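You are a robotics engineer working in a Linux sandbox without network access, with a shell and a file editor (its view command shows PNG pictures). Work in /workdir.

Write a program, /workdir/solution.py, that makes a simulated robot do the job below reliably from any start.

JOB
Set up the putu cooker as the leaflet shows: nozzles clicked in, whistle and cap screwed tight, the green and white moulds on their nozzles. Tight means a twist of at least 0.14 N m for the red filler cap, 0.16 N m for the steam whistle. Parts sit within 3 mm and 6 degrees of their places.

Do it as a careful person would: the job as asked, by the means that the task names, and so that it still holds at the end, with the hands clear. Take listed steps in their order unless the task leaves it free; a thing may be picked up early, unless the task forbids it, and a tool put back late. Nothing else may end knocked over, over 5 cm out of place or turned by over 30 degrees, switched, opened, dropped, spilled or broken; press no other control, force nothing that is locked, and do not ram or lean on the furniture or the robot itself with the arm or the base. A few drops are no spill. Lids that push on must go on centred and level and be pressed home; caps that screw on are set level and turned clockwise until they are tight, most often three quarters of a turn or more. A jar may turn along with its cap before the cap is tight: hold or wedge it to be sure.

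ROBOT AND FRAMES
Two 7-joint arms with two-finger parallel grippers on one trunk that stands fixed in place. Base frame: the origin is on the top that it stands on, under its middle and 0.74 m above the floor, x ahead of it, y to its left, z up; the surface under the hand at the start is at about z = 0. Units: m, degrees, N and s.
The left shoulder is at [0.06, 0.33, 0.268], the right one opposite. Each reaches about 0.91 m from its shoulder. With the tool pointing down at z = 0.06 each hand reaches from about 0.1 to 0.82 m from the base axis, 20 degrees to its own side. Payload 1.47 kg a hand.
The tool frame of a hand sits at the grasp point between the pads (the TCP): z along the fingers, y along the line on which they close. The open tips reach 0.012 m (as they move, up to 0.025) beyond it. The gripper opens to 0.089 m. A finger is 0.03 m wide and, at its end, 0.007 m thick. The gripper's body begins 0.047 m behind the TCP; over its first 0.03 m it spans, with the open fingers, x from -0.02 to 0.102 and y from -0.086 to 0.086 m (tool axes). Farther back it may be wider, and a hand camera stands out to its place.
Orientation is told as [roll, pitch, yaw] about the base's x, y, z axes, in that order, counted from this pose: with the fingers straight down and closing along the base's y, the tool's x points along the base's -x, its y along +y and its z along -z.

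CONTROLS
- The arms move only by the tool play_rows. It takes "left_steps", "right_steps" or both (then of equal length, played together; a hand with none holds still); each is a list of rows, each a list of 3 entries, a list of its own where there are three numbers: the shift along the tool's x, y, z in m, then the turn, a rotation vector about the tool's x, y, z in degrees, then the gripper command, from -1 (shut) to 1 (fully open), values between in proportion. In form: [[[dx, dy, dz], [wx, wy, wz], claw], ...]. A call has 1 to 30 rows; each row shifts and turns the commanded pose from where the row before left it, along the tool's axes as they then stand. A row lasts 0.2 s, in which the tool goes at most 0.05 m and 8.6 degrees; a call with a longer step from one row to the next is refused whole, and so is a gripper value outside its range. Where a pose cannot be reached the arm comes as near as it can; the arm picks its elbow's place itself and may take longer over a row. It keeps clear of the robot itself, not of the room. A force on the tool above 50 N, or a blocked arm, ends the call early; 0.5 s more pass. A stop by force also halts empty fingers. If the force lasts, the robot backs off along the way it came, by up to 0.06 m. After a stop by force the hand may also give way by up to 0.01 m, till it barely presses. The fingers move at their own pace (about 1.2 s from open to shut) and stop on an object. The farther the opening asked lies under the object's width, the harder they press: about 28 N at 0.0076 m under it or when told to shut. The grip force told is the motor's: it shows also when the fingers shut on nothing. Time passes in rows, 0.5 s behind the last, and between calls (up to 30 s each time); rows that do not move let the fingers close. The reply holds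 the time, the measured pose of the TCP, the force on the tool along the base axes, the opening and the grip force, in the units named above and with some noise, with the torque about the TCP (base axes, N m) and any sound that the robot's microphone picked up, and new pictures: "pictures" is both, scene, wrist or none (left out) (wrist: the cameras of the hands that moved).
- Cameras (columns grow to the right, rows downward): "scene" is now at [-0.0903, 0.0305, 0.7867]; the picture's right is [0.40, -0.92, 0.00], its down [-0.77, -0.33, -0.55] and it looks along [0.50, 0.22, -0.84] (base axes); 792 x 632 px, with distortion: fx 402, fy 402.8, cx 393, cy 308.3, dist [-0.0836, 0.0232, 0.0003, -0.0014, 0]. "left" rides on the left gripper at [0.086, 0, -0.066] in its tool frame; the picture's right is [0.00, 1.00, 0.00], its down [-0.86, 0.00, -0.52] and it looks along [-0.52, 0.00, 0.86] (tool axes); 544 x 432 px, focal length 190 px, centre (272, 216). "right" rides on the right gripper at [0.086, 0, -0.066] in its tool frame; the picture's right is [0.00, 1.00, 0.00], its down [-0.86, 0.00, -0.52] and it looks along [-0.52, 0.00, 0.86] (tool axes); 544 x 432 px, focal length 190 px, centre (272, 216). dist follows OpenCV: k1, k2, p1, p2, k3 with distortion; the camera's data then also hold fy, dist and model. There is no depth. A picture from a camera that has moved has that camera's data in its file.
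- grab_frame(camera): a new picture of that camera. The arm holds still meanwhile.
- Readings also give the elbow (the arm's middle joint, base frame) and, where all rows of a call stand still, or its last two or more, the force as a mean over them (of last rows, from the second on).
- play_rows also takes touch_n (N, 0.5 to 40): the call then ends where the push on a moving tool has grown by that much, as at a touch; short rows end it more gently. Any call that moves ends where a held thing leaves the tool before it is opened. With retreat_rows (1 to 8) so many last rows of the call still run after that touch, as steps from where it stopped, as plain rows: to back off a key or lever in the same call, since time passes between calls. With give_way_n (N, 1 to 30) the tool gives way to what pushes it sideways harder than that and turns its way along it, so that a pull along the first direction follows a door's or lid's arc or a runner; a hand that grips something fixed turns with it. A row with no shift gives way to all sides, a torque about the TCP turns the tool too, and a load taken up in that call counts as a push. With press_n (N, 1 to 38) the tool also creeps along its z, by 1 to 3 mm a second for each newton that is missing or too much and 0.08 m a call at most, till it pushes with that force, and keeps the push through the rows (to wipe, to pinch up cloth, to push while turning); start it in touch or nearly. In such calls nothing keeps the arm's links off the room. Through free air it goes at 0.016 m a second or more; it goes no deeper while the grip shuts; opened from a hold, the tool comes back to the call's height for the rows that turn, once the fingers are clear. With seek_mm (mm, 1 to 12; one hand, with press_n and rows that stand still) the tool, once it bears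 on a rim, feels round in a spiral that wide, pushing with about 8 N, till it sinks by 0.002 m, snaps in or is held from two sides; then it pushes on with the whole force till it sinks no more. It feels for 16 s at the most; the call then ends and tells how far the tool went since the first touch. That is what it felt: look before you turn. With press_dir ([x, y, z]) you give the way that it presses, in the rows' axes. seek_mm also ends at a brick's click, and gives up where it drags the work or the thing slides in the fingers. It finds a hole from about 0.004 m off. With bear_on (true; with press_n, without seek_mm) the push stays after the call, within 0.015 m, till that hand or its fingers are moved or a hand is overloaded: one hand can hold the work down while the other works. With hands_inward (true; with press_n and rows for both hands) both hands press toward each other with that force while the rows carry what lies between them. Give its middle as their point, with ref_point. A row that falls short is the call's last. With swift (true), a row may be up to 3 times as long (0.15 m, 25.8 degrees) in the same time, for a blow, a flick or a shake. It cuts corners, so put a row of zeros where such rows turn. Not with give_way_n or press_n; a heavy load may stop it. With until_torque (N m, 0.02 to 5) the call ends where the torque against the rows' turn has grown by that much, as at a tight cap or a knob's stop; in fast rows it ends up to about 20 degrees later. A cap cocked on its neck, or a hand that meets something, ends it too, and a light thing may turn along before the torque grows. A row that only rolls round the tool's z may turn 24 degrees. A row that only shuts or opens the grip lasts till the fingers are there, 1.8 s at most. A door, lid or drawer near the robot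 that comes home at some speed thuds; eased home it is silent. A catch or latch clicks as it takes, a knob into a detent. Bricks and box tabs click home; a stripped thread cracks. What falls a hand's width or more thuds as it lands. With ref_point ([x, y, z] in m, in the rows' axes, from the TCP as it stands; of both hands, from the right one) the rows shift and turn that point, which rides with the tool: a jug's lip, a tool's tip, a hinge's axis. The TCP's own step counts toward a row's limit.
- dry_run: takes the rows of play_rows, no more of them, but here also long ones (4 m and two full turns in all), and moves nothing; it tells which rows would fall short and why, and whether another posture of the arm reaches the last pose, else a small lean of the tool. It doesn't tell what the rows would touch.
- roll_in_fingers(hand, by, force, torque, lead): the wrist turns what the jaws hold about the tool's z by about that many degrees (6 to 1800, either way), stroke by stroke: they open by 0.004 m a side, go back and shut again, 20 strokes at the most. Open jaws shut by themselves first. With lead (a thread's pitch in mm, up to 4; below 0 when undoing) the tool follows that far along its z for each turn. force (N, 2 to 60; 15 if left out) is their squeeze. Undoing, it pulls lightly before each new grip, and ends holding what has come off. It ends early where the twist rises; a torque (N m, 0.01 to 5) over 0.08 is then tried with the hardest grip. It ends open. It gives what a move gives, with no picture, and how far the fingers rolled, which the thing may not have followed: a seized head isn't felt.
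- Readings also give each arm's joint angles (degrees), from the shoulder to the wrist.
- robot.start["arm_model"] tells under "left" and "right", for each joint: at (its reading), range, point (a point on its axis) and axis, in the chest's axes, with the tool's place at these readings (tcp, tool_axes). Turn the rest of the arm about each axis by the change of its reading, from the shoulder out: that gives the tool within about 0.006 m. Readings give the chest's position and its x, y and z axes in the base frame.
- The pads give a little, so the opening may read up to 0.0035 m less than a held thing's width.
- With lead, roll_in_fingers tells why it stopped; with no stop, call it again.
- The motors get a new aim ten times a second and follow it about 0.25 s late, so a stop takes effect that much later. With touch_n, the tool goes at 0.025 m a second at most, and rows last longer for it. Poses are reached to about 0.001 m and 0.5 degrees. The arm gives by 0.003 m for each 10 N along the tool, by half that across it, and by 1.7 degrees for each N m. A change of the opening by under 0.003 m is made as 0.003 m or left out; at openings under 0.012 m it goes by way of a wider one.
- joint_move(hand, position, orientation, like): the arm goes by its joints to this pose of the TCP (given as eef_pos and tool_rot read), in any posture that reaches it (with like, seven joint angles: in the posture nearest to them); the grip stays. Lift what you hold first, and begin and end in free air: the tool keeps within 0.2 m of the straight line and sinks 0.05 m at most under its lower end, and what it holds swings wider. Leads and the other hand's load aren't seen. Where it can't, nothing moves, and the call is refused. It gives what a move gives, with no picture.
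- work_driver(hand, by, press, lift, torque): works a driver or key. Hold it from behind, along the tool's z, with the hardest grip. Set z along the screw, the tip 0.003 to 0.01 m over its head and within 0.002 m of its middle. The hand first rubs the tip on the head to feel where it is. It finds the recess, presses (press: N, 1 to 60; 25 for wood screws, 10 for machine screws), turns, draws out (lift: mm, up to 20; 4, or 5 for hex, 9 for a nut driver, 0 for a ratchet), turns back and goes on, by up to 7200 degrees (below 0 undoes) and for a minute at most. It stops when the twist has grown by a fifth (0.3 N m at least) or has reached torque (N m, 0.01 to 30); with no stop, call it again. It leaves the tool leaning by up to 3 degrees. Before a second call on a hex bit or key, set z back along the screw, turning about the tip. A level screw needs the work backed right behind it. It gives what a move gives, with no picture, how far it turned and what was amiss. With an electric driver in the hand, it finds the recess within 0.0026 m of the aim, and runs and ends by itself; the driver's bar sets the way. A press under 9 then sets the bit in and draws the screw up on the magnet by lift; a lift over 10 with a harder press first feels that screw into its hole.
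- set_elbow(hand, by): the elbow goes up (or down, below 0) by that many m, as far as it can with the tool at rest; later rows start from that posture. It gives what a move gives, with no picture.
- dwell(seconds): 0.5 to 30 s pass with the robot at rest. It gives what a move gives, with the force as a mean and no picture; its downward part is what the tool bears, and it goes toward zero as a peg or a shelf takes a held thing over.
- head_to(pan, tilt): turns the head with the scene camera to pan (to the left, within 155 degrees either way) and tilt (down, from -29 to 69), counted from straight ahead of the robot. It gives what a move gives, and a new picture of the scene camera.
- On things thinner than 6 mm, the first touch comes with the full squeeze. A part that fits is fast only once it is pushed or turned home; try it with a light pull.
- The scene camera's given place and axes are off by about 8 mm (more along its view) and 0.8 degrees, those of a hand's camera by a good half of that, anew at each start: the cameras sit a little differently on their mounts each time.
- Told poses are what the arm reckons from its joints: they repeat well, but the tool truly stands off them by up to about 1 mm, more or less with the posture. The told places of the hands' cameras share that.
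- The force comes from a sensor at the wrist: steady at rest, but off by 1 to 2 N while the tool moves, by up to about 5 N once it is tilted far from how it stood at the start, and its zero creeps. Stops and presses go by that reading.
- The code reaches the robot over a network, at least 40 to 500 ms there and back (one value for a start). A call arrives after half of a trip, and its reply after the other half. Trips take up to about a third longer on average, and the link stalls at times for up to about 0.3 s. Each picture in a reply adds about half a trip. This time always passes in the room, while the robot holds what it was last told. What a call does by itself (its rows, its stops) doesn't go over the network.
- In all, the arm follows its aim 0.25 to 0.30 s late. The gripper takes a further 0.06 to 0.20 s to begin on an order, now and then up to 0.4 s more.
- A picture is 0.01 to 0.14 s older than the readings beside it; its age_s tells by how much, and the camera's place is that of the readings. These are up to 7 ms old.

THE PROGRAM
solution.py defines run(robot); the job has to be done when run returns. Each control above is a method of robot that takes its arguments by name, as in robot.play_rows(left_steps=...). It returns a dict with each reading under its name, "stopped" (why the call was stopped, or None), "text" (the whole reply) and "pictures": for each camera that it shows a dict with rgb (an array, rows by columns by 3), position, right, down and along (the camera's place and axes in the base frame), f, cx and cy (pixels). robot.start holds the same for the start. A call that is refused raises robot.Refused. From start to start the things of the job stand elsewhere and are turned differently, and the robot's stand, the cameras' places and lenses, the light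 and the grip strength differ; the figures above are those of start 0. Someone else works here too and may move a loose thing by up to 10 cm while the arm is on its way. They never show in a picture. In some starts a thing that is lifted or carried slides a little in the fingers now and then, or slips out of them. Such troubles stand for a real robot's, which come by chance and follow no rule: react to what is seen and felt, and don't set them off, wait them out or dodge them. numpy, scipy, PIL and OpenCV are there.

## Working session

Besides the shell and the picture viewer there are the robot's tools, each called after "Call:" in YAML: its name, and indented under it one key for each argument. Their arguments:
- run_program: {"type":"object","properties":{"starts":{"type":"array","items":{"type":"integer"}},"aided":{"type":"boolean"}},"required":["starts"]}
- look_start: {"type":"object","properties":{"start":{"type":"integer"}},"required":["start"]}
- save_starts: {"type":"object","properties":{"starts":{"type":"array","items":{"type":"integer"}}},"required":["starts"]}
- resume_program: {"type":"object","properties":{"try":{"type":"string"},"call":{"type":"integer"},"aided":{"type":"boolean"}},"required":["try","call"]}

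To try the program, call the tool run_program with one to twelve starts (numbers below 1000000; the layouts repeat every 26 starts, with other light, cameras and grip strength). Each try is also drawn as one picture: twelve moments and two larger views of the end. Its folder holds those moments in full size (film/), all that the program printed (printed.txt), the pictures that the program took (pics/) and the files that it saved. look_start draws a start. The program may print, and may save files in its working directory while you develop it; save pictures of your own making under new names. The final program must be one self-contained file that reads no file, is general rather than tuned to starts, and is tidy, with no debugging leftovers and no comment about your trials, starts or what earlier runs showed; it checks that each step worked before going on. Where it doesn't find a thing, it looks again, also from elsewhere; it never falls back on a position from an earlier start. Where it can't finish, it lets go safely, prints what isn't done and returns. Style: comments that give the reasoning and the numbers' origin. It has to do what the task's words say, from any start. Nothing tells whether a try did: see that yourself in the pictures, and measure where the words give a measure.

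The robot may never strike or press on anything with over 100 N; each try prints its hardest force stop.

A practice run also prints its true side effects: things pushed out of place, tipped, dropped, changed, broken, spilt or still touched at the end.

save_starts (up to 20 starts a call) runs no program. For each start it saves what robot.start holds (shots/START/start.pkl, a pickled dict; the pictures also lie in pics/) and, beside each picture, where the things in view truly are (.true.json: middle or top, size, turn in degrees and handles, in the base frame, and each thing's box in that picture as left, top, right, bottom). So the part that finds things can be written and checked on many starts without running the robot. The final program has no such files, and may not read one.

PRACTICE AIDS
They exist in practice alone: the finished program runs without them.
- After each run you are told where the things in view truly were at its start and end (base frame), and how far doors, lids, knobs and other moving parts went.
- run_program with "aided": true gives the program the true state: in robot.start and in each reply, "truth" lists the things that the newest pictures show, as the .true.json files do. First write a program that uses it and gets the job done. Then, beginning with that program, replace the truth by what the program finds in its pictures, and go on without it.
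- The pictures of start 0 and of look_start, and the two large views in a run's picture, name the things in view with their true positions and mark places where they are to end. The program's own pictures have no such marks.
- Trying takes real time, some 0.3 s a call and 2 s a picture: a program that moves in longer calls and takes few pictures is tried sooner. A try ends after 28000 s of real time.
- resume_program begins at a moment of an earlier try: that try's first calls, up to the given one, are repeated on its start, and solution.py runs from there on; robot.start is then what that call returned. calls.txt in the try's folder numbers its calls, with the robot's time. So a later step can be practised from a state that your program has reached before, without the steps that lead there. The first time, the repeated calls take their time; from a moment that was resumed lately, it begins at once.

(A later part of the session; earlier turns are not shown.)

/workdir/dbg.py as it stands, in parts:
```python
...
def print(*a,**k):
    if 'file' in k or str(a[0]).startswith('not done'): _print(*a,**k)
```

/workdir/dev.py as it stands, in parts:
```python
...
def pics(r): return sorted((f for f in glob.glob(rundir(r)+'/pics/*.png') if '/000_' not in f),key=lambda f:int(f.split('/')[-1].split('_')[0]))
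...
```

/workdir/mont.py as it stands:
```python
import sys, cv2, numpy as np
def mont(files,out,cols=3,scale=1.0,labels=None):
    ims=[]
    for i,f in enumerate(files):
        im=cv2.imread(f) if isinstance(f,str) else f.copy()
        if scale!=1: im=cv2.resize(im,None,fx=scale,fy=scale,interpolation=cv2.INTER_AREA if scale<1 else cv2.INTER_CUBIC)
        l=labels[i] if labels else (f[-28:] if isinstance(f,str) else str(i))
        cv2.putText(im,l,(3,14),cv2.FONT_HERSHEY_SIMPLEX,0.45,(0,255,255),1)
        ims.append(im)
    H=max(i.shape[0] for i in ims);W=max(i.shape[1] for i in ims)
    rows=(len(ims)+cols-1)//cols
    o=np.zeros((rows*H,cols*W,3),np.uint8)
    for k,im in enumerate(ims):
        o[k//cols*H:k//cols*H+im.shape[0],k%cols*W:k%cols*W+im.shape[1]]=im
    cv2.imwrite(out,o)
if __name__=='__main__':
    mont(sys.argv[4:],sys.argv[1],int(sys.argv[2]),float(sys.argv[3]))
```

Call:
run_program:
  starts: [90,91,92,93,95,96,97,98,99,100,101,102]

```text
start 90: the program ran to its end; ended at 1391 s after 629 calls; force stops 0; side effects: none; picture: runs/043_start90/film.png
truly, at the start (base frame, m): putu boiler middle [0.39, 0.049, 0.052], turned -90.0 degrees; bamboo mould of green dough middle [0.385, -0.178, 0.042], turned -93.0 degrees; bamboo mould of white dough middle [0.465, -0.182, 0.042], turned -93.0 degrees; bamboo mould of white dough middle [0.461, -0.262, 0.042], turned -93.0 degrees; bamboo mould of green dough middle [0.381, -0.258, 0.042], turned -93.0 degrees; steam nozzle middle [0.425, 0.366, 0.029], turned 14.0 degrees; steam nozzle middle [0.359, 0.239, 0.029], turned -8.0 degrees; steam nozzle middle [0.302, 0.32, 0.027], turned 33.0 degrees; steam nozzle middle [0.178, 0.419, 0.019], turned 49.0 degrees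; red filler cap middle [0.498, 0.276, 0.017], turned 56.0 degrees; steam whistle middle [0.375, 0.304, 0.021], turned -97.0 degrees; packed snack box middle [0.651, 0.3, 0.229], turned -90.0 degrees; mould tray middle [0.423, -0.22, 0.007], turned -93.0 degrees; leaflet middle [0.655, -0.106, 0.133], turned -90.0 degrees; nozzle board middle [0.342, 0.335, 0.012], turned -85.0 degrees; packed snack box middle [0.661, 0.298, 0.174], turned -92.0 degrees
truly, at the end (base frame, m): putu boiler middle [0.39, 0.048, 0.052], turned -90.0 degrees; bamboo mould of green dough middle [0.431, 0.049, 0.14], turned 148.0 degrees; bamboo mould of white dough middle [0.43, 0.121, 0.14], turned -33.0 degrees; bamboo mould of white dough middle [0.35, 0.049, 0.14], turned 132.0 degrees; bamboo mould of green dough middle [0.35, 0.122, 0.14], turned 42.0 degrees; steam nozzle middle [0.35, 0.12, 0.106], turned 118.0 degrees; steam nozzle middle [0.43, 0.121, 0.106], turned 158.0 degrees; steam nozzle middle [0.43, 0.049, 0.106], turned 109.0 degrees; steam nozzle middle [0.35, 0.048, 0.106], turned 48.0 degrees; red filler cap middle [0.348, -0.024, 0.094], turned -160.0 degrees; steam whistle middle [0.435, -0.023, 0.121], turned -83.0 degrees; red checked towel middle [0.101, -0.632, 0.023], its own corners [[0.197, -0.578, 0.01], [0.129, -0.656, 0.001], [0.009, -0.72, 0.001], [0.134, -0.578, 0.02]], 20% lying open

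start 91: the program ran to its end; ended at 1412 s after 601 calls; force stops 0; side effects: none; picture: runs/043_start91/film.png
truly, at the start (base frame, m): putu boiler middle [0.383, 0.048, 0.052], turned -89.0 degrees; bamboo mould of green dough middle [0.402, -0.18, 0.042], turned -94.0 degrees; bamboo mould of white dough middle [0.481, -0.186, 0.042], turned -94.0 degrees; bamboo mould of white dough middle [0.475, -0.266, 0.042], turned -94.0 degrees; bamboo mould of green dough middle [0.395, -0.259, 0.042], turned -94.0 degrees; steam nozzle middle [0.494, 0.272, 0.019], turned 105.0 degrees; steam nozzle middle [0.309, 0.454, 0.019], turned 102.0 degrees; steam nozzle middle [0.391, 0.361, 0.029], turned 101.0 degrees; steam nozzle middle [0.178, 0.317, 0.019], turned 102.0 degrees; red filler cap middle [0.327, 0.244, 0.019], turned -39.0 degrees; steam whistle middle [0.206, 0.22, 0.021], turned 153.0 degrees; packed snack box middle [0.651, 0.3, 0.229], turned -90.0 degrees; packed snack box middle [0.661, 0.298, 0.174], turned -92.0 degrees; nozzle board middle [0.335, 0.325, 0.012], turned -90.0 degrees; leaflet middle [0.651, -0.12, 0.133], turned -90.0 degrees; packed snack box middle [0.654, 0.496, 0.174], turned -87.0 degrees
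truly, at the end (base frame, m): putu boiler middle [0.383, 0.048, 0.052], turned -89.0 degrees; bamboo mould of green dough middle [0.423, 0.048, 0.14], turned 146.0 degrees; bamboo mould of white dough middle [0.422, 0.121, 0.14], turned -34.0 degrees; bamboo mould of white dough middle [0.343, 0.048, 0.14], turned 131.0 degrees; bamboo mould of green dough middle [0.342, 0.12, 0.14], turned 41.0 degrees; steam nozzle middle [0.421, 0.12, 0.106], turned 165.0 degrees; steam nozzle middle [0.343, 0.047, 0.106], turned 73.0 degrees; steam nozzle middle [0.423, 0.048, 0.106], turned 130.0 degrees; steam nozzle middle [0.342, 0.119, 0.106], turned 28.0 degrees; red filler cap middle [0.343, -0.025, 0.094], turned 99.0 degrees; steam whistle middle [0.43, -0.023, 0.121], turned -83.0 degrees; red checked towel middle [0.101, -0.631, 0.023], its own corners [[0.197, -0.578, 0.01], [0.129, -0.656, 0.001], [0.009, -0.72, 0.001], [0.134, -0.578, 0.02]], 20% lying open

start 92: the program ran to its end; ended at 1298 s after 568 calls; force stops 0; side effects: none; picture: runs/043_start92/film.png
truly, at the start (base frame, m): putu boiler middle [0.375, 0.105, 0.052], turned -169.0 degrees; bamboo mould of green dough middle [0.382, -0.077, 0.042], turned -89.0 degrees; bamboo mould of white dough middle [0.462, -0.076, 0.042], turned -89.0 degrees; bamboo mould of white dough middle [0.464, -0.156, 0.042], turned -89.0 degrees; bamboo mould of green dough middle [0.384, -0.157, 0.042], turned -89.0 degrees; steam nozzle middle [0.305, 0.311, 0.019], turned 68.0 degrees; steam nozzle middle [0.281, 0.4, 0.029], turned 30.0 degrees; steam nozzle middle [0.462, 0.541, 0.029], turned -97.0 degrees; red filler cap middle [0.467, 0.39, 0.019], turned 57.0 degrees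; steam whistle middle [0.239, 0.556, 0.021], turned 76.0 degrees; packed snack box middle [0.651, 0.4, 0.229], turned -90.0 degrees; packed snack box middle [0.661, 0.398, 0.174], turned -92.0 degrees; packed snack box middle [0.654, 0.596, 0.174], turned -87.0 degrees; nozzle board middle [0.332, 0.447, 0.012], turned -93.0 degrees; leaflet middle [0.655, 0.024, 0.133], turned -90.0 degrees; mould tray middle [0.423, -0.117, 0.007], turned -89.0 degrees
truly, at the end (base frame, m): putu boiler middle [0.374, 0.105, 0.052], turned -169.0 degrees; bamboo mould of green dough middle [0.382, 0.066, 0.14], turned 75.0 degrees; bamboo mould of white dough middle [0.453, 0.08, 0.14], turned -149.0 degrees; bamboo mould of white dough middle [0.366, 0.146, 0.14], turned 61.0 degrees; bamboo mould of green dough middle [0.438, 0.158, 0.14], turned -29.0 degrees; steam nozzle middle [0.452, 0.079, 0.106], turned 38.0 degrees; steam nozzle middle [0.382, 0.066, 0.106], turned -75.0 degrees; steam nozzle middle [0.438, 0.158, 0.106], turned 2.0 degrees; steam nozzle middle [0.367, 0.145, 0.106], turned 7.0 degrees; red filler cap middle [0.296, 0.133, 0.094], turned 42.0 degrees; steam whistle middle [0.312, 0.048, 0.121], turned -138.0 degrees; red checked towel middle [0.101, -0.531, 0.023], its own corners [[0.197, -0.478, 0.01], [0.129, -0.556, 0.001], [0.009, -0.62, 0.001], [0.134, -0.478, 0.02]], 20% lying open

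start 93: the program ran to its end; ended at 5423 s after 2114 calls; force stops 0; side effects: none; picture: runs/043_start93/film.png
truly, at the start (base frame, m): putu boiler middle [0.363, 0.132, 0.052], turned -160.0 degrees; bamboo mould of green dough middle [0.394, -0.088, 0.042], turned -92.0 degrees; bamboo mould of white dough middle [0.474, -0.091, 0.042], turned -92.0 degrees; bamboo mould of white dough middle [0.471, -0.171, 0.042], turned -92.0 degrees; bamboo mould of green dough middle [0.391, -0.168, 0.042], turned -92.0 degrees; steam nozzle middle [0.389, 0.492, 0.029], turned -135.0 degrees; steam nozzle middle [0.325, 0.304, 0.029], turned 137.0 degrees; steam nozzle middle [0.183, 0.421, 0.019], turned 11.0 degrees; steam nozzle middle [0.49, 0.308, 0.019], turned 152.0 degrees; red filler cap middle [0.478, 0.425, 0.019], turned -50.0 degrees; steam whistle middle [0.431, 0.364, 0.021], turned 6.0 degrees; packed snack box middle [0.651, 0.4, 0.229], turned -90.0 degrees; mould tray middle [0.433, -0.129, 0.007], turned -92.0 degrees; packed snack box middle [0.661, 0.398, 0.174], turned -92.0 degrees; leaflet middle [0.646, -0.028, 0.133], turned -92.0 degrees; nozzle board middle [0.342, 0.423, 0.012], turned -92.0 degrees
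truly, at the end (base frame, m): putu boiler middle [0.363, 0.132, 0.052], turned -160.0 degrees; bamboo mould of green dough middle [0.377, 0.094, 0.14], turned 74.0 degrees; bamboo mould of white dough middle [0.444, 0.119, 0.14], turned -107.0 degrees; bamboo mould of white dough middle [0.349, 0.17, 0.14], turned -84.0 degrees; bamboo mould of green dough middle [0.417, 0.194, 0.14], turned -32.0 degrees; steam nozzle middle [0.349, 0.169, 0.106], turned 176.0 degrees; steam nozzle middle [0.377, 0.094, 0.106], turned 102.0 degrees; steam nozzle middle [0.444, 0.119, 0.106], turned -178.0 degrees; red filler cap middle [0.281, 0.147, 0.094], turned -42.0 degrees; steam whistle middle [0.311, 0.065, 0.121], turned -114.0 degrees; red checked towel middle [0.101, -0.532, 0.023], its own corners [[0.197, -0.478, 0.01], [0.129, -0.556, 0.001], [0.009, -0.62, 0.001], [0.134, -0.478, 0.02]], 20% lying open
nozzle: the fingers didn't close on it as they should
nozzle: the arm was stopped on its way: stopped (left hand): the held thing left the tool; the commanded pose is now the measured one
white mould: the arm was stopped on its way: stopped (right hand): the held thing left the tool; the commanded pose is now the measured one
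white mould: it doesn't stay in sight
white mould: it doesn't stay in sight
white mould: it doesn't stay in sight
white mould: it doesn't stay in sight
white mould: it doesn't stay in sight
white mould: it doesn't stay in sight
white mould: it doesn't stay in sight
white mould: it doesn't stay in sight
white mould: it doesn't stay in sight
white mould: it doesn't stay in sight
white mould: it doesn't stay in sight
white mould: it doesn't stay in sight
white mould: it doesn't stay in sight
white mould: it doesn't stay in sight
white mould: it doesn't stay in sight
white mould: it doesn't stay in sight
white mould: it doesn't stay in sight
white mould: it doesn't stay in sight
white mould: it doesn't stay in sight
white mould: it doesn't stay in sight
white mould: it doesn't stay in sight
white mould: it doesn't stay in sight
white mould: it doesn't stay in sight
white mould: it doesn't stay in sight
white mould: it doesn't stay in sight

start 95: the program ran to its end; ended at 1209 s after 567 calls; force stops 0; side effects: none; picture: runs/043_start95/film.png
truly, at the start (base frame, m): putu boiler middle [0.356, 0.081, 0.052], turned -88.0 degrees; bamboo mould of green dough middle [0.401, -0.119, 0.042], turned -94.0 degrees; bamboo mould of white dough middle [0.481, -0.124, 0.042], turned -94.0 degrees; bamboo mould of white dough middle [0.476, -0.204, 0.042], turned -94.0 degrees; bamboo mould of green dough middle [0.396, -0.199, 0.042], turned -94.0 degrees; steam nozzle middle [0.19, 0.33, 0.029], turned -95.0 degrees; steam nozzle middle [0.247, 0.299, 0.029], turned -32.0 degrees; steam nozzle middle [0.378, 0.399, 0.029], turned 114.0 degrees; steam nozzle middle [0.346, 0.277, 0.029], turned -118.0 degrees; red filler cap middle [0.256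, 0.472, 0.019], turned -151.0 degrees; steam whistle middle [0.357, 0.47, 0.021], turned 179.0 degrees; packed snack box middle [0.651, 0.35, 0.229], turned -90.0 degrees; leaflet middle [0.643, -0.06, 0.133], turned -90.0 degrees; mould tray middle [0.438, -0.161, 0.007], turned -94.0 degrees; packed snack box middle [0.661, 0.348, 0.174], turned -92.0 degrees; nozzle board middle [0.335, 0.373, 0.012], turned -94.0 degrees
truly, at the end (base frame, m): putu boiler middle [0.356, 0.081, 0.052], turned -88.0 degrees; bamboo mould of green dough middle [0.397, 0.082, 0.14], turned -123.0 degrees; bamboo mould of white dough middle [0.393, 0.154, 0.14], turned -4.0 degrees; bamboo mould of white dough middle [0.316, 0.079, 0.14], turned 132.0 degrees; bamboo mould of green dough middle [0.313, 0.151, 0.14], turned 41.0 degrees; steam nozzle middle [0.313, 0.152, 0.106], turned -138.0 degrees; steam nozzle middle [0.396, 0.082, 0.106], turned 58.0 degrees; steam nozzle middle [0.316, 0.08, 0.106], turned -67.0 degrees; steam nozzle middle [0.393, 0.154, 0.106], turned 46.0 degrees; red filler cap middle [0.316, 0.008, 0.094], turned -14.0 degrees; steam whistle middle [0.403, 0.011, 0.121], turned -68.0 degrees; red checked towel middle [0.101, -0.582, 0.023], its own corners [[0.197, -0.528, 0.01], [0.129, -0.606, 0.001], [0.009, -0.67, 0.001], [0.134, -0.528, 0.02]], 20% lying open

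start 96: the program ran to its end; ended at 1305 s after 627 calls; force stops 1, the hardest at 50 N; side effects: none; picture: runs/043_start96/film.png
truly, at the start (base frame, m): putu boiler middle [0.372, 0.034, 0.052], turned -89.0 degrees; bamboo mould of green dough middle [0.39, -0.204, 0.042], turned -84.0 degrees; bamboo mould of white dough middle [0.47, -0.196, 0.042], turned -84.0 degrees; bamboo mould of white dough middle [0.478, -0.275, 0.042], turned -84.0 degrees; bamboo mould of green dough middle [0.399, -0.284, 0.042], turned -84.0 degrees; steam nozzle middle [0.351, 0.261, 0.029], turned 78.0 degrees; steam nozzle middle [0.209, 0.352, 0.029], turned -115.0 degrees; steam nozzle middle [0.214, 0.23, 0.029], turned -176.0 degrees; steam nozzle middle [0.429, 0.406, 0.029], turned -120.0 degrees; red filler cap middle [0.21, 0.423, 0.019], turned 11.0 degrees; steam whistle middle [0.404, 0.2, 0.018], turned 20.0 degrees; packed snack box middle [0.651, 0.3, 0.229], turned -90.0 degrees; packed snack box middle [0.661, 0.298, 0.174], turned -92.0 degrees; nozzle board middle [0.335, 0.325, 0.012], turned -90.0 degrees; packed snack box middle [0.654, 0.496, 0.174], turned -87.0 degrees; leaflet middle [0.643, -0.11, 0.133], turned -90.0 degrees
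truly, at the end (base frame, m): putu boiler middle [0.372, 0.034, 0.052], turned -89.0 degrees; bamboo mould of green dough middle [0.412, 0.035, 0.14], turned 156.0 degrees; bamboo mould of white dough middle [0.412, 0.106, 0.14], turned -23.0 degrees; bamboo mould of white dough middle [0.332, 0.033, 0.14], turned 51.0 degrees; bamboo mould of green dough middle [0.332, 0.105, 0.14], turned 21.0 degrees; steam nozzle middle [0.411, 0.106, 0.106], turned -13.0 degrees; steam nozzle middle [0.331, 0.105, 0.106], turned -41.0 degrees; steam nozzle middle [0.412, 0.034, 0.106], turned -26.0 degrees; steam nozzle middle [0.332, 0.033, 0.106], turned 135.0 degrees; red filler cap middle [0.33, -0.039, 0.094], turned -154.0 degrees; steam whistle middle [0.417, -0.038, 0.121], turned -3.0 degrees; red checked towel middle [0.101, -0.631, 0.023], its own corners [[0.197, -0.578, 0.01], [0.129, -0.656, 0.001], [0.009, -0.72, 0.001], [0.134, -0.578, 0.02]], 20% lying open

start 97: the program ran to its end; ended at 1342 s after 620 calls; force stops 0; side effects: none; picture: runs/043_start97/film.png
truly, at the start (base frame, m): putu boiler middle [0.33, 0.035, 0.052], turned -89.0 degrees; bamboo mould of green dough middle [0.394, -0.166, 0.042], turned -100.0 degrees; bamboo mould of white dough middle [0.472, -0.18, 0.042], turned -100.0 degrees; bamboo mould of white dough middle [0.458, -0.259, 0.042], turned -100.0 degrees; bamboo mould of green dough middle [0.38, -0.245, 0.042], turned -100.0 degrees; steam nozzle middle [0.466, 0.335, 0.029], turned -81.0 degrees; steam nozzle middle [0.183, 0.352, 0.019], turned -125.0 degrees; steam nozzle middle [0.334, 0.462, 0.019], turned -27.0 degrees; steam nozzle middle [0.459, 0.272, 0.029], turned -4.0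 degrees; red filler cap middle [0.42, 0.212, 0.019], turned 156.0 degrees; steam whistle middle [0.206, 0.41, 0.021], turned 171.0 degrees; packed snack box middle [0.651, 0.3, 0.229], turned -90.0 degrees; leaflet middle [0.647, -0.052, 0.133], turned -92.0 degrees; nozzle board middle [0.335, 0.325, 0.012], turned -90.0 degrees; mould tray middle [0.426, -0.213, 0.007], turned -100.0 degrees; packed snack box middle [0.661, 0.298, 0.174], turned -92.0 degrees
truly, at the end (base frame, m): putu boiler middle [0.33, 0.035, 0.052], turned -89.0 degrees; bamboo mould of green dough middle [0.37, 0.035, 0.14], turned 140.0 degrees; bamboo mould of white dough middle [0.369, 0.108, 0.14], turned -55.0 degrees; bamboo mould of white dough middle [0.29, 0.034, 0.14], turned 122.0 degrees; bamboo mould of green dough middle [0.288, 0.106, 0.14], turned 35.0 degrees; steam nozzle middle [0.37, 0.035, 0.106], turned -131.0 degrees; steam nozzle middle [0.289, 0.106, 0.106], turned 27.0 degrees; steam nozzle middle [0.29, 0.034, 0.106], turned 153.0 degrees; steam nozzle middle [0.369, 0.107, 0.106], turned -35.0 degrees; red filler cap middle [0.289, -0.038, 0.094], turned -78.0 degrees; steam whistle middle [0.376, -0.036, 0.121], turned -112.0 degrees; red checked towel middle [0.101, -0.632, 0.023], its own corners [[0.197, -0.578, 0.01], [0.129, -0.656, 0.001], [0.009, -0.72, 0.001], [0.134, -0.578, 0.02]], 20% lying open
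cap: the fingers didn't close on it as they should
cap: it slipped out of the fingers

start 98: the program ran to its end; ended at 1256 s after 595 calls; force stops 0; side effects: none; picture: runs/043_start98/film.png
truly, at the start (base frame, m): putu boiler middle [0.343, 0.035, 0.052], turned -87.0 degrees; bamboo mould of green dough middle [0.393, -0.189, 0.042], turned -86.0 degrees; bamboo mould of white dough middle [0.472, -0.183, 0.042], turned -86.0 degrees; bamboo mould of white dough middle [0.479, -0.263, 0.042], turned -86.0 degrees; bamboo mould of green dough middle [0.399, -0.269, 0.042], turned -86.0 degrees; steam nozzle middle [0.348, 0.427, 0.029], turned 69.0 degrees; steam nozzle middle [0.219, 0.259, 0.027], turned -43.0 degrees; steam nozzle middle [0.195, 0.333, 0.029], turned -157.0 degrees; steam nozzle middle [0.266, 0.397, 0.027], turned -101.0 degrees; red filler cap middle [0.355, 0.223, 0.019], turned -108.0 degrees; steam whistle middle [0.43, 0.237, 0.021], turned -31.0 degrees; packed snack box middle [0.651, 0.3, 0.229], turned -90.0 degrees; packed snack box middle [0.661, 0.298, 0.174], turned -92.0 degrees; nozzle board middle [0.335, 0.325, 0.012], turned -90.0 degrees; mould tray middle [0.436, -0.226, 0.007], turned -86.0 degrees; leaflet middle [0.643, -0.093, 0.133], turned -91.0 degrees
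truly, at the end (base frame, m): putu boiler middle [0.343, 0.034, 0.052], turned -87.0 degrees; bamboo mould of green dough middle [0.384, 0.037, 0.14], turned 154.0 degrees; bamboo mould of white dough middle [0.38, 0.109, 0.14], turned 20.0 degrees; bamboo mould of white dough middle [0.303, 0.032, 0.14], turned 139.0 degrees; bamboo mould of green dough middle [0.3, 0.105, 0.14], turned 50.0 degrees; steam nozzle middle [0.303, 0.033, 0.106], turned 174.0 degrees; steam nozzle middle [0.38, 0.108, 0.106], turned 27.0 degrees; steam nozzle middle [0.383, 0.036, 0.106], turned -22.0 degrees; steam nozzle middle [0.3, 0.104, 0.106], turned -46.0 degrees; red filler cap middle [0.305, -0.04, 0.094], turned 59.0 degrees; steam whistle middle [0.392, -0.035, 0.121], turned -111.0 degrees; red checked towel middle [0.101, -0.632, 0.023], its own corners [[0.197, -0.578, 0.01], [0.129, -0.656, 0.001], [0.009, -0.72, 0.001], [0.134, -0.578, 0.02]], 20% lying open

start 99: the program ran to its end; ended at 1411 s after 652 calls; force stops 0; side effects: none; picture: runs/043_start99/film.png
truly, at the start (base frame, m): putu boiler middle [0.345, 0.031, 0.052], turned 13.0 degrees; bamboo mould of green dough middle [0.386, -0.145, 0.042], turned -92.0 degrees; bamboo mould of white dough middle [0.466, -0.149, 0.042], turned -92.0 degrees; bamboo mould of white dough middle [0.463, -0.228, 0.042], turned -92.0 degrees; bamboo mould of green dough middle [0.383, -0.225, 0.042], turned -92.0 degrees; steam nozzle middle [0.393, 0.22, 0.029], turned 137.0 degrees; steam nozzle middle [0.294, 0.265, 0.029], turned -29.0 degrees; steam nozzle middle [0.292, 0.2, 0.029], turned 5.0 degrees; steam nozzle middle [0.354, 0.43, 0.029], turned 47.0 degrees; red filler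 cap middle [0.447, 0.318, 0.019], turned -95.0 degrees; steam whistle middle [0.461, 0.184, 0.016], turned -90.0 degrees; mould tray middle [0.425, -0.187, 0.007], turned -92.0 degrees; packed snack box middle [0.651, 0.3, 0.229], turned -90.0 degrees; leaflet middle [0.646, -0.135, 0.133], turned -93.0 degrees; packed snack box middle [0.661, 0.298, 0.174], turned -92.0 degrees; nozzle board middle [0.339, 0.314, 0.012], turned -90.0 degrees
truly, at the end (base frame, m): putu boiler middle [0.345, 0.03, 0.052], turned 13.0 degrees; bamboo mould of green dough middle [0.335, 0.069, 0.14], turned -107.0 degrees; bamboo mould of white dough middle [0.265, 0.053, 0.14], turned 29.0 degrees; bamboo mould of white dough middle [0.353, -0.009, 0.14], turned 147.0 degrees; bamboo mould of green dough middle [0.283, -0.025, 0.14], turned 147.0 degrees; steam nozzle middle [0.336, 0.069, 0.106], turned 2.0 degrees; steam nozzle middle [0.284, -0.025, 0.106], turned -179.0 degrees; steam nozzle middle [0.266, 0.053, 0.106], turned -87.0 degrees; steam nozzle middle [0.354, -0.009, 0.106], turned 121.0 degrees; red filler cap middle [0.425, 0.005, 0.094], turned 146.0 degrees; steam whistle middle [0.405, 0.09, 0.121], turned 95.0 degrees; red checked towel middle [0.101, -0.632, 0.023], its own corners [[0.197, -0.578, 0.01], [0.129, -0.656, 0.001], [0.009, -0.72, 0.001], [0.134, -0.578, 0.02]], 20% lying open

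start 100: the program ran to its end; ended at 1236 s after 526 calls; force stops 0; side effects: none; picture: runs/043_start100/film.png
truly, at the start (base frame, m): putu boiler middle [0.373, 0.134, 0.052], turned -171.0 degrees; bamboo mould of green dough middle [0.367, -0.089, 0.042], turned -77.0 degrees; bamboo mould of white dough middle [0.445, -0.071, 0.042], turned -77.0 degrees; bamboo mould of white dough middle [0.463, -0.149, 0.042], turned -77.0 degrees; bamboo mould of green dough middle [0.385, -0.166, 0.042], turned -77.0 degrees; steam nozzle middle [0.26, 0.543, 0.029], turned 114.0 degrees; steam nozzle middle [0.407, 0.471, 0.029], turned 158.0 degrees; steam nozzle middle [0.394, 0.326, 0.029], turned 39.0 degrees; steam nozzle middle [0.326, 0.325, 0.029], turned -131.0 degrees; red filler cap middle [0.226, 0.335, 0.019], turned -139.0 degrees; steam whistle middle [0.427, 0.553, 0.016], turned 98.0 degrees; packed snack box middle [0.651, 0.4, 0.229], turned -90.0 degrees; packed snack box middle [0.654, 0.596, 0.174], turned -87.0 degrees; packed snack box middle [0.661, 0.398, 0.174], turned -92.0 degrees; nozzle board middle [0.351, 0.424, 0.012], turned -95.0 degrees; packed snack box middle [0.66, 0.454, 0.028], turned -92.0 degrees
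truly, at the end (base frame, m): putu boiler middle [0.373, 0.134, 0.052], turned -171.0 degrees; bamboo mould of green dough middle [0.38, 0.095, 0.14], turned 73.0 degrees; bamboo mould of white dough middle [0.451, 0.105, 0.14], turned -151.0 degrees; bamboo mould of white dough middle [0.368, 0.173, 0.14], turned -17.0 degrees; bamboo mould of green dough middle [0.439, 0.185, 0.14], turned -32.0 degrees; steam nozzle middle [0.367, 0.174, 0.106], turned -141.0 degrees; steam nozzle middle [0.438, 0.185, 0.106], turned -156.0 degrees; steam nozzle middle [0.451, 0.106, 0.106], turned 9.0 degrees; steam nozzle middle [0.379, 0.094, 0.106], turned -71.0 degrees; red filler cap middle [0.296, 0.164, 0.094], turned 148.0 degrees; steam whistle middle [0.309, 0.078, 0.121], turned -124.0 degrees; red checked towel middle [0.101, -0.531, 0.023], its own corners [[0.197, -0.478, 0.01], [0.129, -0.556, 0.001], [0.009, -0.62, 0.001], [0.134, -0.478, 0.02]], 20% lying open

start 101: the program ran to its end; ended at 1332 s after 584 calls; force stops 0; side effects: none; picture: runs/043_start101/film.png
truly, at the start (base frame, m): putu boiler middle [0.345, 0.04, 0.052], turned -90.0 degrees; bamboo mould of green dough middle [0.392, -0.18, 0.042], turned -85.0 degrees; bamboo mould of white dough middle [0.472, -0.172, 0.042], turned -85.0 degrees; bamboo mould of white dough middle [0.479, -0.252, 0.042], turned -85.0 degrees; bamboo mould of green dough middle [0.399, -0.259, 0.042], turned -85.0 degrees; steam nozzle middle [0.218, 0.244, 0.029], turned -39.0 degrees; steam nozzle middle [0.467, 0.27, 0.029], turned -5.0 degrees; steam nozzle middle [0.39, 0.375, 0.029], turned -155.0 degrees; steam nozzle middle [0.2, 0.367, 0.029], turned 108.0 degrees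; red filler cap middle [0.244, 0.433, 0.019], turned 36.0 degrees; steam whistle middle [0.408, 0.239, 0.021], turned 43.0 degrees; packed snack box middle [0.651, 0.3, 0.229], turned -90.0 degrees; packed snack box middle [0.661, 0.298, 0.174], turned -92.0 degrees; nozzle board middle [0.342, 0.348, 0.012], turned -88.0 degrees; packed snack box middle [0.654, 0.496, 0.174], turned -87.0 degrees; packed snack box middle [0.66, 0.354, 0.028], turned -92.0 degrees
truly, at the end (base frame, m): putu boiler middle [0.345, 0.04, 0.052], turned -90.0 degrees; bamboo mould of green dough middle [0.385, 0.04, 0.14], turned -175.0 degrees; bamboo mould of white dough middle [0.305, 0.04, 0.14], turned 51.0 degrees; bamboo mould of white dough middle [0.385, 0.112, 0.14], turned -9.0 degrees; bamboo mould of green dough middle [0.305, 0.113, 0.14], turned 51.0 degrees; steam nozzle middle [0.385, 0.112, 0.106], turned -160.0 degrees; steam nozzle middle [0.385, 0.04, 0.106], turned -37.0 degrees; steam nozzle middle [0.305, 0.112, 0.106], turned -65.0 degrees; steam nozzle middle [0.305, 0.04, 0.106], turned -132.0 degrees; red filler cap middle [0.303, -0.032, 0.094], turned 23.0 degrees; steam whistle middle [0.39, -0.032, 0.121], turned 78.0 degrees; red checked towel middle [0.101, -0.631, 0.023], its own corners [[0.197, -0.578, 0.01], [0.129, -0.656, 0.001], [0.009, -0.72, 0.001], [0.134, -0.578, 0.02]], 20% lying open

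start 102: the program ran to its end; ended at 1285 s after 562 calls; force stops 1, the hardest at 50 N; side effects: none; picture: runs/043_start102/film.png
truly, at the start (base frame, m): putu boiler middle [0.321, 0.154, 0.052], turned 168.0 degrees; bamboo mould of green dough middle [0.376, -0.099, 0.042], turned -82.0 degrees; bamboo mould of white dough middle [0.455, -0.088, 0.042], turned -82.0 degrees; bamboo mould of white dough middle [0.467, -0.167, 0.042], turned -82.0 degrees; bamboo mould of green dough middle [0.388, -0.178, 0.042], turned -82.0 degrees; steam nozzle middle [0.404, 0.325, 0.029], turned 38.0 degrees; steam nozzle middle [0.272, 0.537, 0.029], turned -91.0 degrees; steam nozzle middle [0.343, 0.513, 0.029], turned -84.0 degrees; steam nozzle middle [0.349, 0.421, 0.029], turned -54.0 degrees; red filler cap middle [0.485, 0.503, 0.019], turned -146.0 degrees; steam whistle middle [0.414, 0.563, 0.016], turned 29.0 degrees; leaflet middle [0.638, -0.053, 0.133], turned -91.0 degrees; packed snack box middle [0.651, 0.4, 0.229], turned -90.0 degrees; packed snack box middle [0.655, 0.596, 0.174], turned -87.0 degrees; mould tray middle [0.421, -0.133, 0.007], turned -82.0 degrees; packed snack box middle [0.661, 0.398, 0.174], turned -92.0 degrees
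truly, at the end (base frame, m): putu boiler middle [0.32, 0.154, 0.052], turned 168.0 degrees; bamboo mould of green dough middle [0.312, 0.115, 0.14], turned 129.0 degrees; bamboo mould of white dough middle [0.383, 0.099, 0.14], turned -97.0 degrees; bamboo mould of white dough middle [0.33, 0.193, 0.14], turned 39.0 degrees; bamboo mould of green dough middle [0.4, 0.177, 0.14], turned -52.0 degrees; steam nozzle middle [0.382, 0.099, 0.106], turned 98.0 degrees; steam nozzle middle [0.329, 0.193, 0.106], turned 135.0 degrees; steam nozzle middle [0.399, 0.178, 0.106], turned -116.0 degrees; steam nozzle middle [0.312, 0.115, 0.106], turned 82.0 degrees; red filler cap middle [0.259, 0.21, 0.094], turned 171.0 degrees; steam whistle middle [0.241, 0.125, 0.121], turned -158.0 degrees; red checked towel middle [0.101, -0.532, 0.023], its own corners [[0.197, -0.478, 0.01], [0.129, -0.556, 0.001], [0.009, -0.62, 0.001], [0.134, -0.478, 0.02]], 20% lying open
```

```bash
cd /workdir && cmp solution.py clean_ctx9b.py; ls runs/043_start93; ls runs/043_start93/pics | wc -l; ls runs/043_start93/pics | grep png | sort -n | tr '\n' ' ' | cut -c1-6000
```

```text
calls.txt
film
film.png
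pics
printed.txt
solution.py
1228
000_left.png 000_right.png 000_scene.png 008_left.png 012_left.png 017_left.png 021_left.png 024_left.png 027_left.png 029_left.png 032_left.png 034_left.png 037_left.png 039_left.png 042_left.png 044_left.png 048_left.png 052_left.png 061_left.png 065_left.png 076_left.png 085_left.png 088_left.png 092_left.png 127_left.png 130_left.png 136_left.png 138_left.png 147_left.png 155_left.png 170_left.png 173_left.png 178_left.png 186_left.png 195_left.png 205_left.png 208_left.png 214_left.png 250_left.png 253_left.png 257_left.png 259_left.png 262_left.png 266_left.png 273_left.png 275_left.png 278_left.png 280_left.png 286_left.png 291_left.png 300_left.png 312_left.png 320_left.png 323_left.png 326_left.png 335_left.png 338_left.png 342_left.png 344_left.png 347_left.png 352_left.png 360_left.png 362_left.png 365_left.png 367_left.png 369_left.png 372_left.png 374_left.png 378_left.png 386_left.png 394_left.png 397_left.png 400_left.png 410_left.png 414_left.png 418_left.png 420_left.png 423_left.png 428_left.png 438_left.png 445_left.png 449_left.png 455_left.png 465_left.png 469_left.png 473_left.png 476_left.png 478_left.png 484_left.png 502_left.png 508_left.png 510_left.png 513_left.png 523_left.png 530_left.png 533_left.png 538_left.png 551_left.png 554_left.png 556_left.png 561_left.png 563_left.png 566_left.png 575_left.png 583_left.png 586_left.png 588_left.png 590_left.png 593_left.png 596_left.png 604_left.png 612_left.png 615_left.png 618_left.png 620_left.png 623_left.png 628_left.png 636_left.png 642_left.png 646_left.png 654_right.png 656_right.png 658_right.png 660_right.png 662_right.png 667_right.png 674_right.png 677_right.png 687_right.png 697_right.png 699_right.png 701_right.png 703_right.png 705_right.png 711_right.png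 714_right.png 719_right.png 724_right.png 727_right.png 732_right.png 737_right.png 739_right.png 744_right.png 750_right.png 752_right.png 754_right.png 756_right.png 758_right.png 760_right.png 763_right.png 765_right.png 767_right.png 770_right.png 772_right.png 775_right.png 781_right.png 788_right.png 790_right.png 792_right.png 794_right.png 801_right.png 804_right.png 806_right.png 812_right.png 817_right.png 820_right.png 825_right.png 830_right.png 832_right.png 834_right.png 836_right.png 838_right.png 841_right.png 843_right.png 845_right.png 847_right.png 849_right.png 851_right.png 855_right.png 859_right.png 861_right.png 863_right.png 865_right.png 868_right.png 872_right.png 874_right.png 876_right.png 878_right.png 880_right.png 886_right.png 893_right.png 895_right.png 897_right.png 900_right.png 906_right.png 910_right.png 912_right.png 914_right.png 916_right.png 919_right.png 921_right.png 924_right.png 926_right.png 928_right.png 931_right.png 933_right.png 935_right.png 937_right.png 939_right.png 941_right.png 943_right.png 946_right.png 950_right.png 957_right.png 959_right.png 961_right.png 965_right.png 967_right.png 969_right.png 971_right.png 973_right.png 976_right.png 978_right.png 980_right.png 983_right.png 985_right.png 987_right.png 989_right.png 991_right.png 994_right.png 996_right.png 998_right.png 1000_right.png 1002_right.png 1004_right.png 1006_right.png 1008_right.png 1014_right.png 1021_right.png 1023_right.png 1025_right.png 1028_right.png 1034_right.png 1037_right.png 1039_right.png 1045_right.png 1049_right.png 1052_right.png 1058_right.png 1062_right.png 1064_right.png 1070_right.png 1077_right.png 1079_right.png 1082_right.png 1086_right.png 1089_right.png 1091_right.png 1093_right.png 1095_right.png 1099_right.png 1101_right.png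 1103_right.png 1105_right.png 1107_right.png 1109_right.png 1112_right.png 1114_right.png 1116_right.png 1119_right.png 1125_right.png 1132_right.png 1135_right.png 1137_right.png 1139_right.png 1141_right.png 1143_right.png 1145_right.png 1147_right.png 1149_right.png 1151_right.png 1153_right.png 1155_right.png 1157_right.png 1159_right.png 1161_right.png 1163_right.png 1165_right.png 1167_right.png 1169_right.png 1171_right.png 1173_right.png 1175_right.png 1177_right.png 1179_right.png 1181_right.png 1183_right.png 1185_right.png 1187_right.png 1189_right.png 1196_right.png 1200_right.png 1203_right.png 1209_right.png 1216_right.png 1218_right.png 1221_right.png 1226_right.png 1232_right.png 1234_right.png 1240_right.png 1246_right.png 1248_right.png 1250_right.png 1252_right.png 1258_right.png 1265_right.png 1268_right.png 1270_right.png 1272_right.png 1278_right.png 1285_right.png 1287_right.png 1289_right.png 1291_right.png 1293_right.png 1295_right.png 1297_right.png 1299_right.png 1302_right.png 1308_right.png 1311_right.png 1313_right.png 1319_right.png 1325_right.png 1327_right.png 1329_right.png 1332_right.png 1338_right.png 1341_right.png 1343_right.png 1349_right.png 1355_right.png 1359_right.png 1361_right.png 1363_right.png 1369_right.png 1376_right.png 1378_right.png 1380_right.png 1382_right.png 1386_right.png 1388_right.png 1390_right.png 1392_right.png 1394_right.png 1397_right.png 1399_right.png 1401_right.png 1403_right.png 1408_right.png 1414_right.png 1416_right.png 1418_right.png 1421_right.png 1425_right.png 1433_right.png 1435_right.png 1437_right.png 1439_right.png 1441_right.png 1443_right.png 1445_right.png 1447_right.png 1450_right.png 1455_right.png 1459_right.png 1462_right.png 1468_right.png 1471_right.png 1473_right.png 1479_right.png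 1486_right.png 1489_right.png 1491_right.png 1494_right.png 1496_right.png 1498_right.png 1500_right.png 1502_right.png 1504_right.png 1506_right.png 1508_right.png 1511_right.png 1513_right.png 1515_right.png 1521_right.png 1526_right.png 1528_right.png 1530_right.png 1532_right.png 1534_right.png 1537_right.png 1543_right.png 1549_right.png 1551_right.png 1553_right.png 1556_right.png 1561_right.png 1567_right.png 1569_right.png 1575_right.png 1582_right.png 1584_right.png 1586_right.png 1588_right.png 1594_right.png 1597_right.png 1599_right.png 1604_right.png 1609_right.png 1611_right.png 1613_right.png 1616_
```

View /workdir/runs/043_start93/film.png

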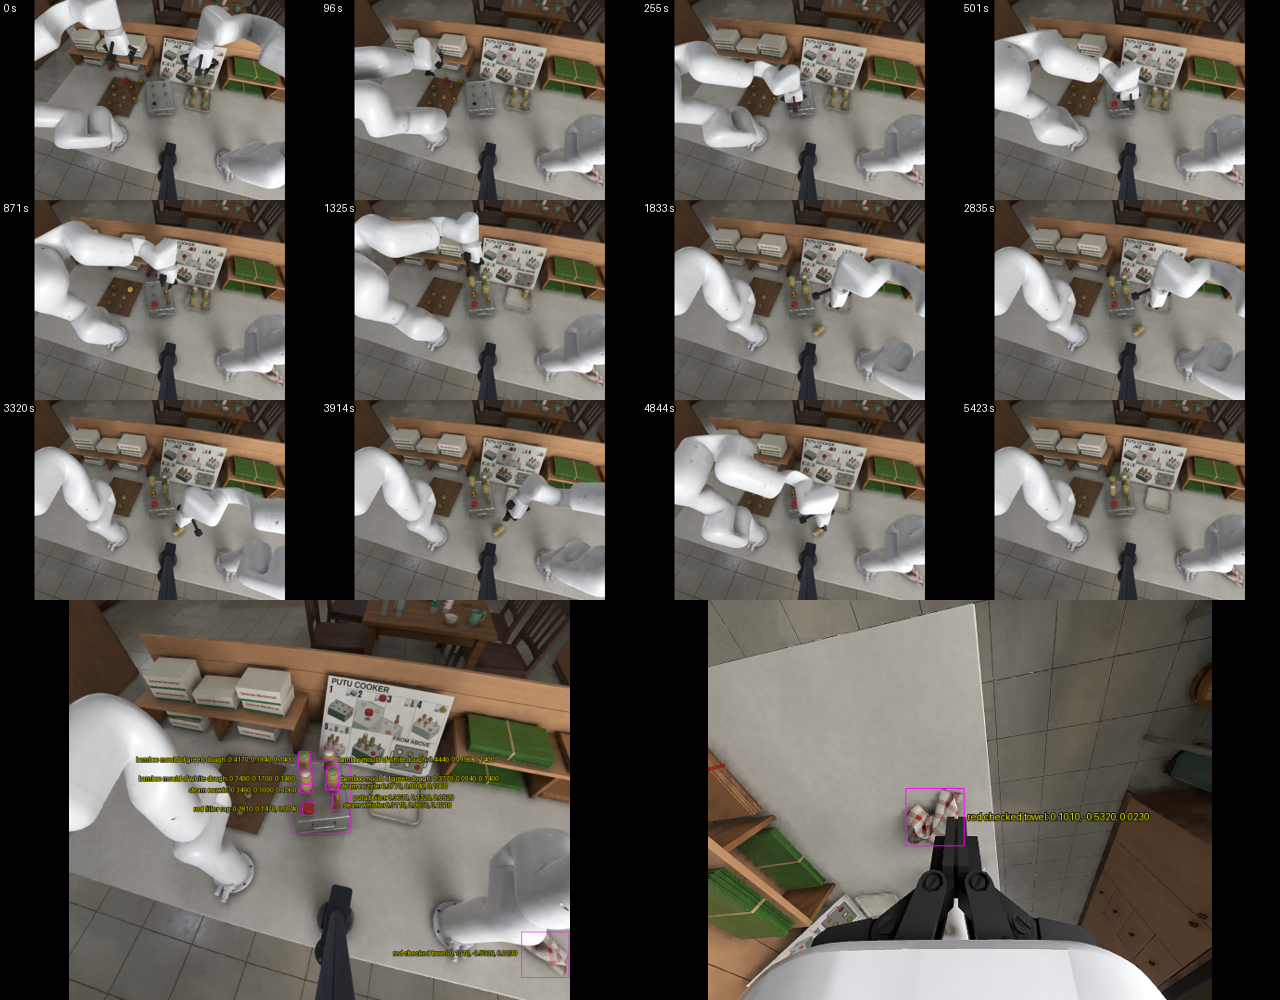

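```bash
cd /workdir && cat > t56.py <<'EOF'
from dev import *
r='043_start93';P=pics(r);num=lambda f:int(f.split('/')[-1].split('_')[0])
sel=[f for f in P if int(sys.argv[1])<=num(f)<=int(sys.argv[2])];ims=[]
for f in sel:
    im=cv2.resize(cv2.imread(f),None,fx=.45,fy=.45,interpolation=cv2.INTER_AREA);cv2.putText(im,f.split('/')[-1],(5,15),0,.45,(0,0,255),1);ims.append(im)
while len(ims)%6: ims.append(0*ims[0])
cv2.imwrite('m.png',np.vstack([np.hstack(ims[i:i+6]) for i in range(0,len(ims),6)]));print(len(sel))
EOF
python3 t56.py 654 790
```

```text
38
```

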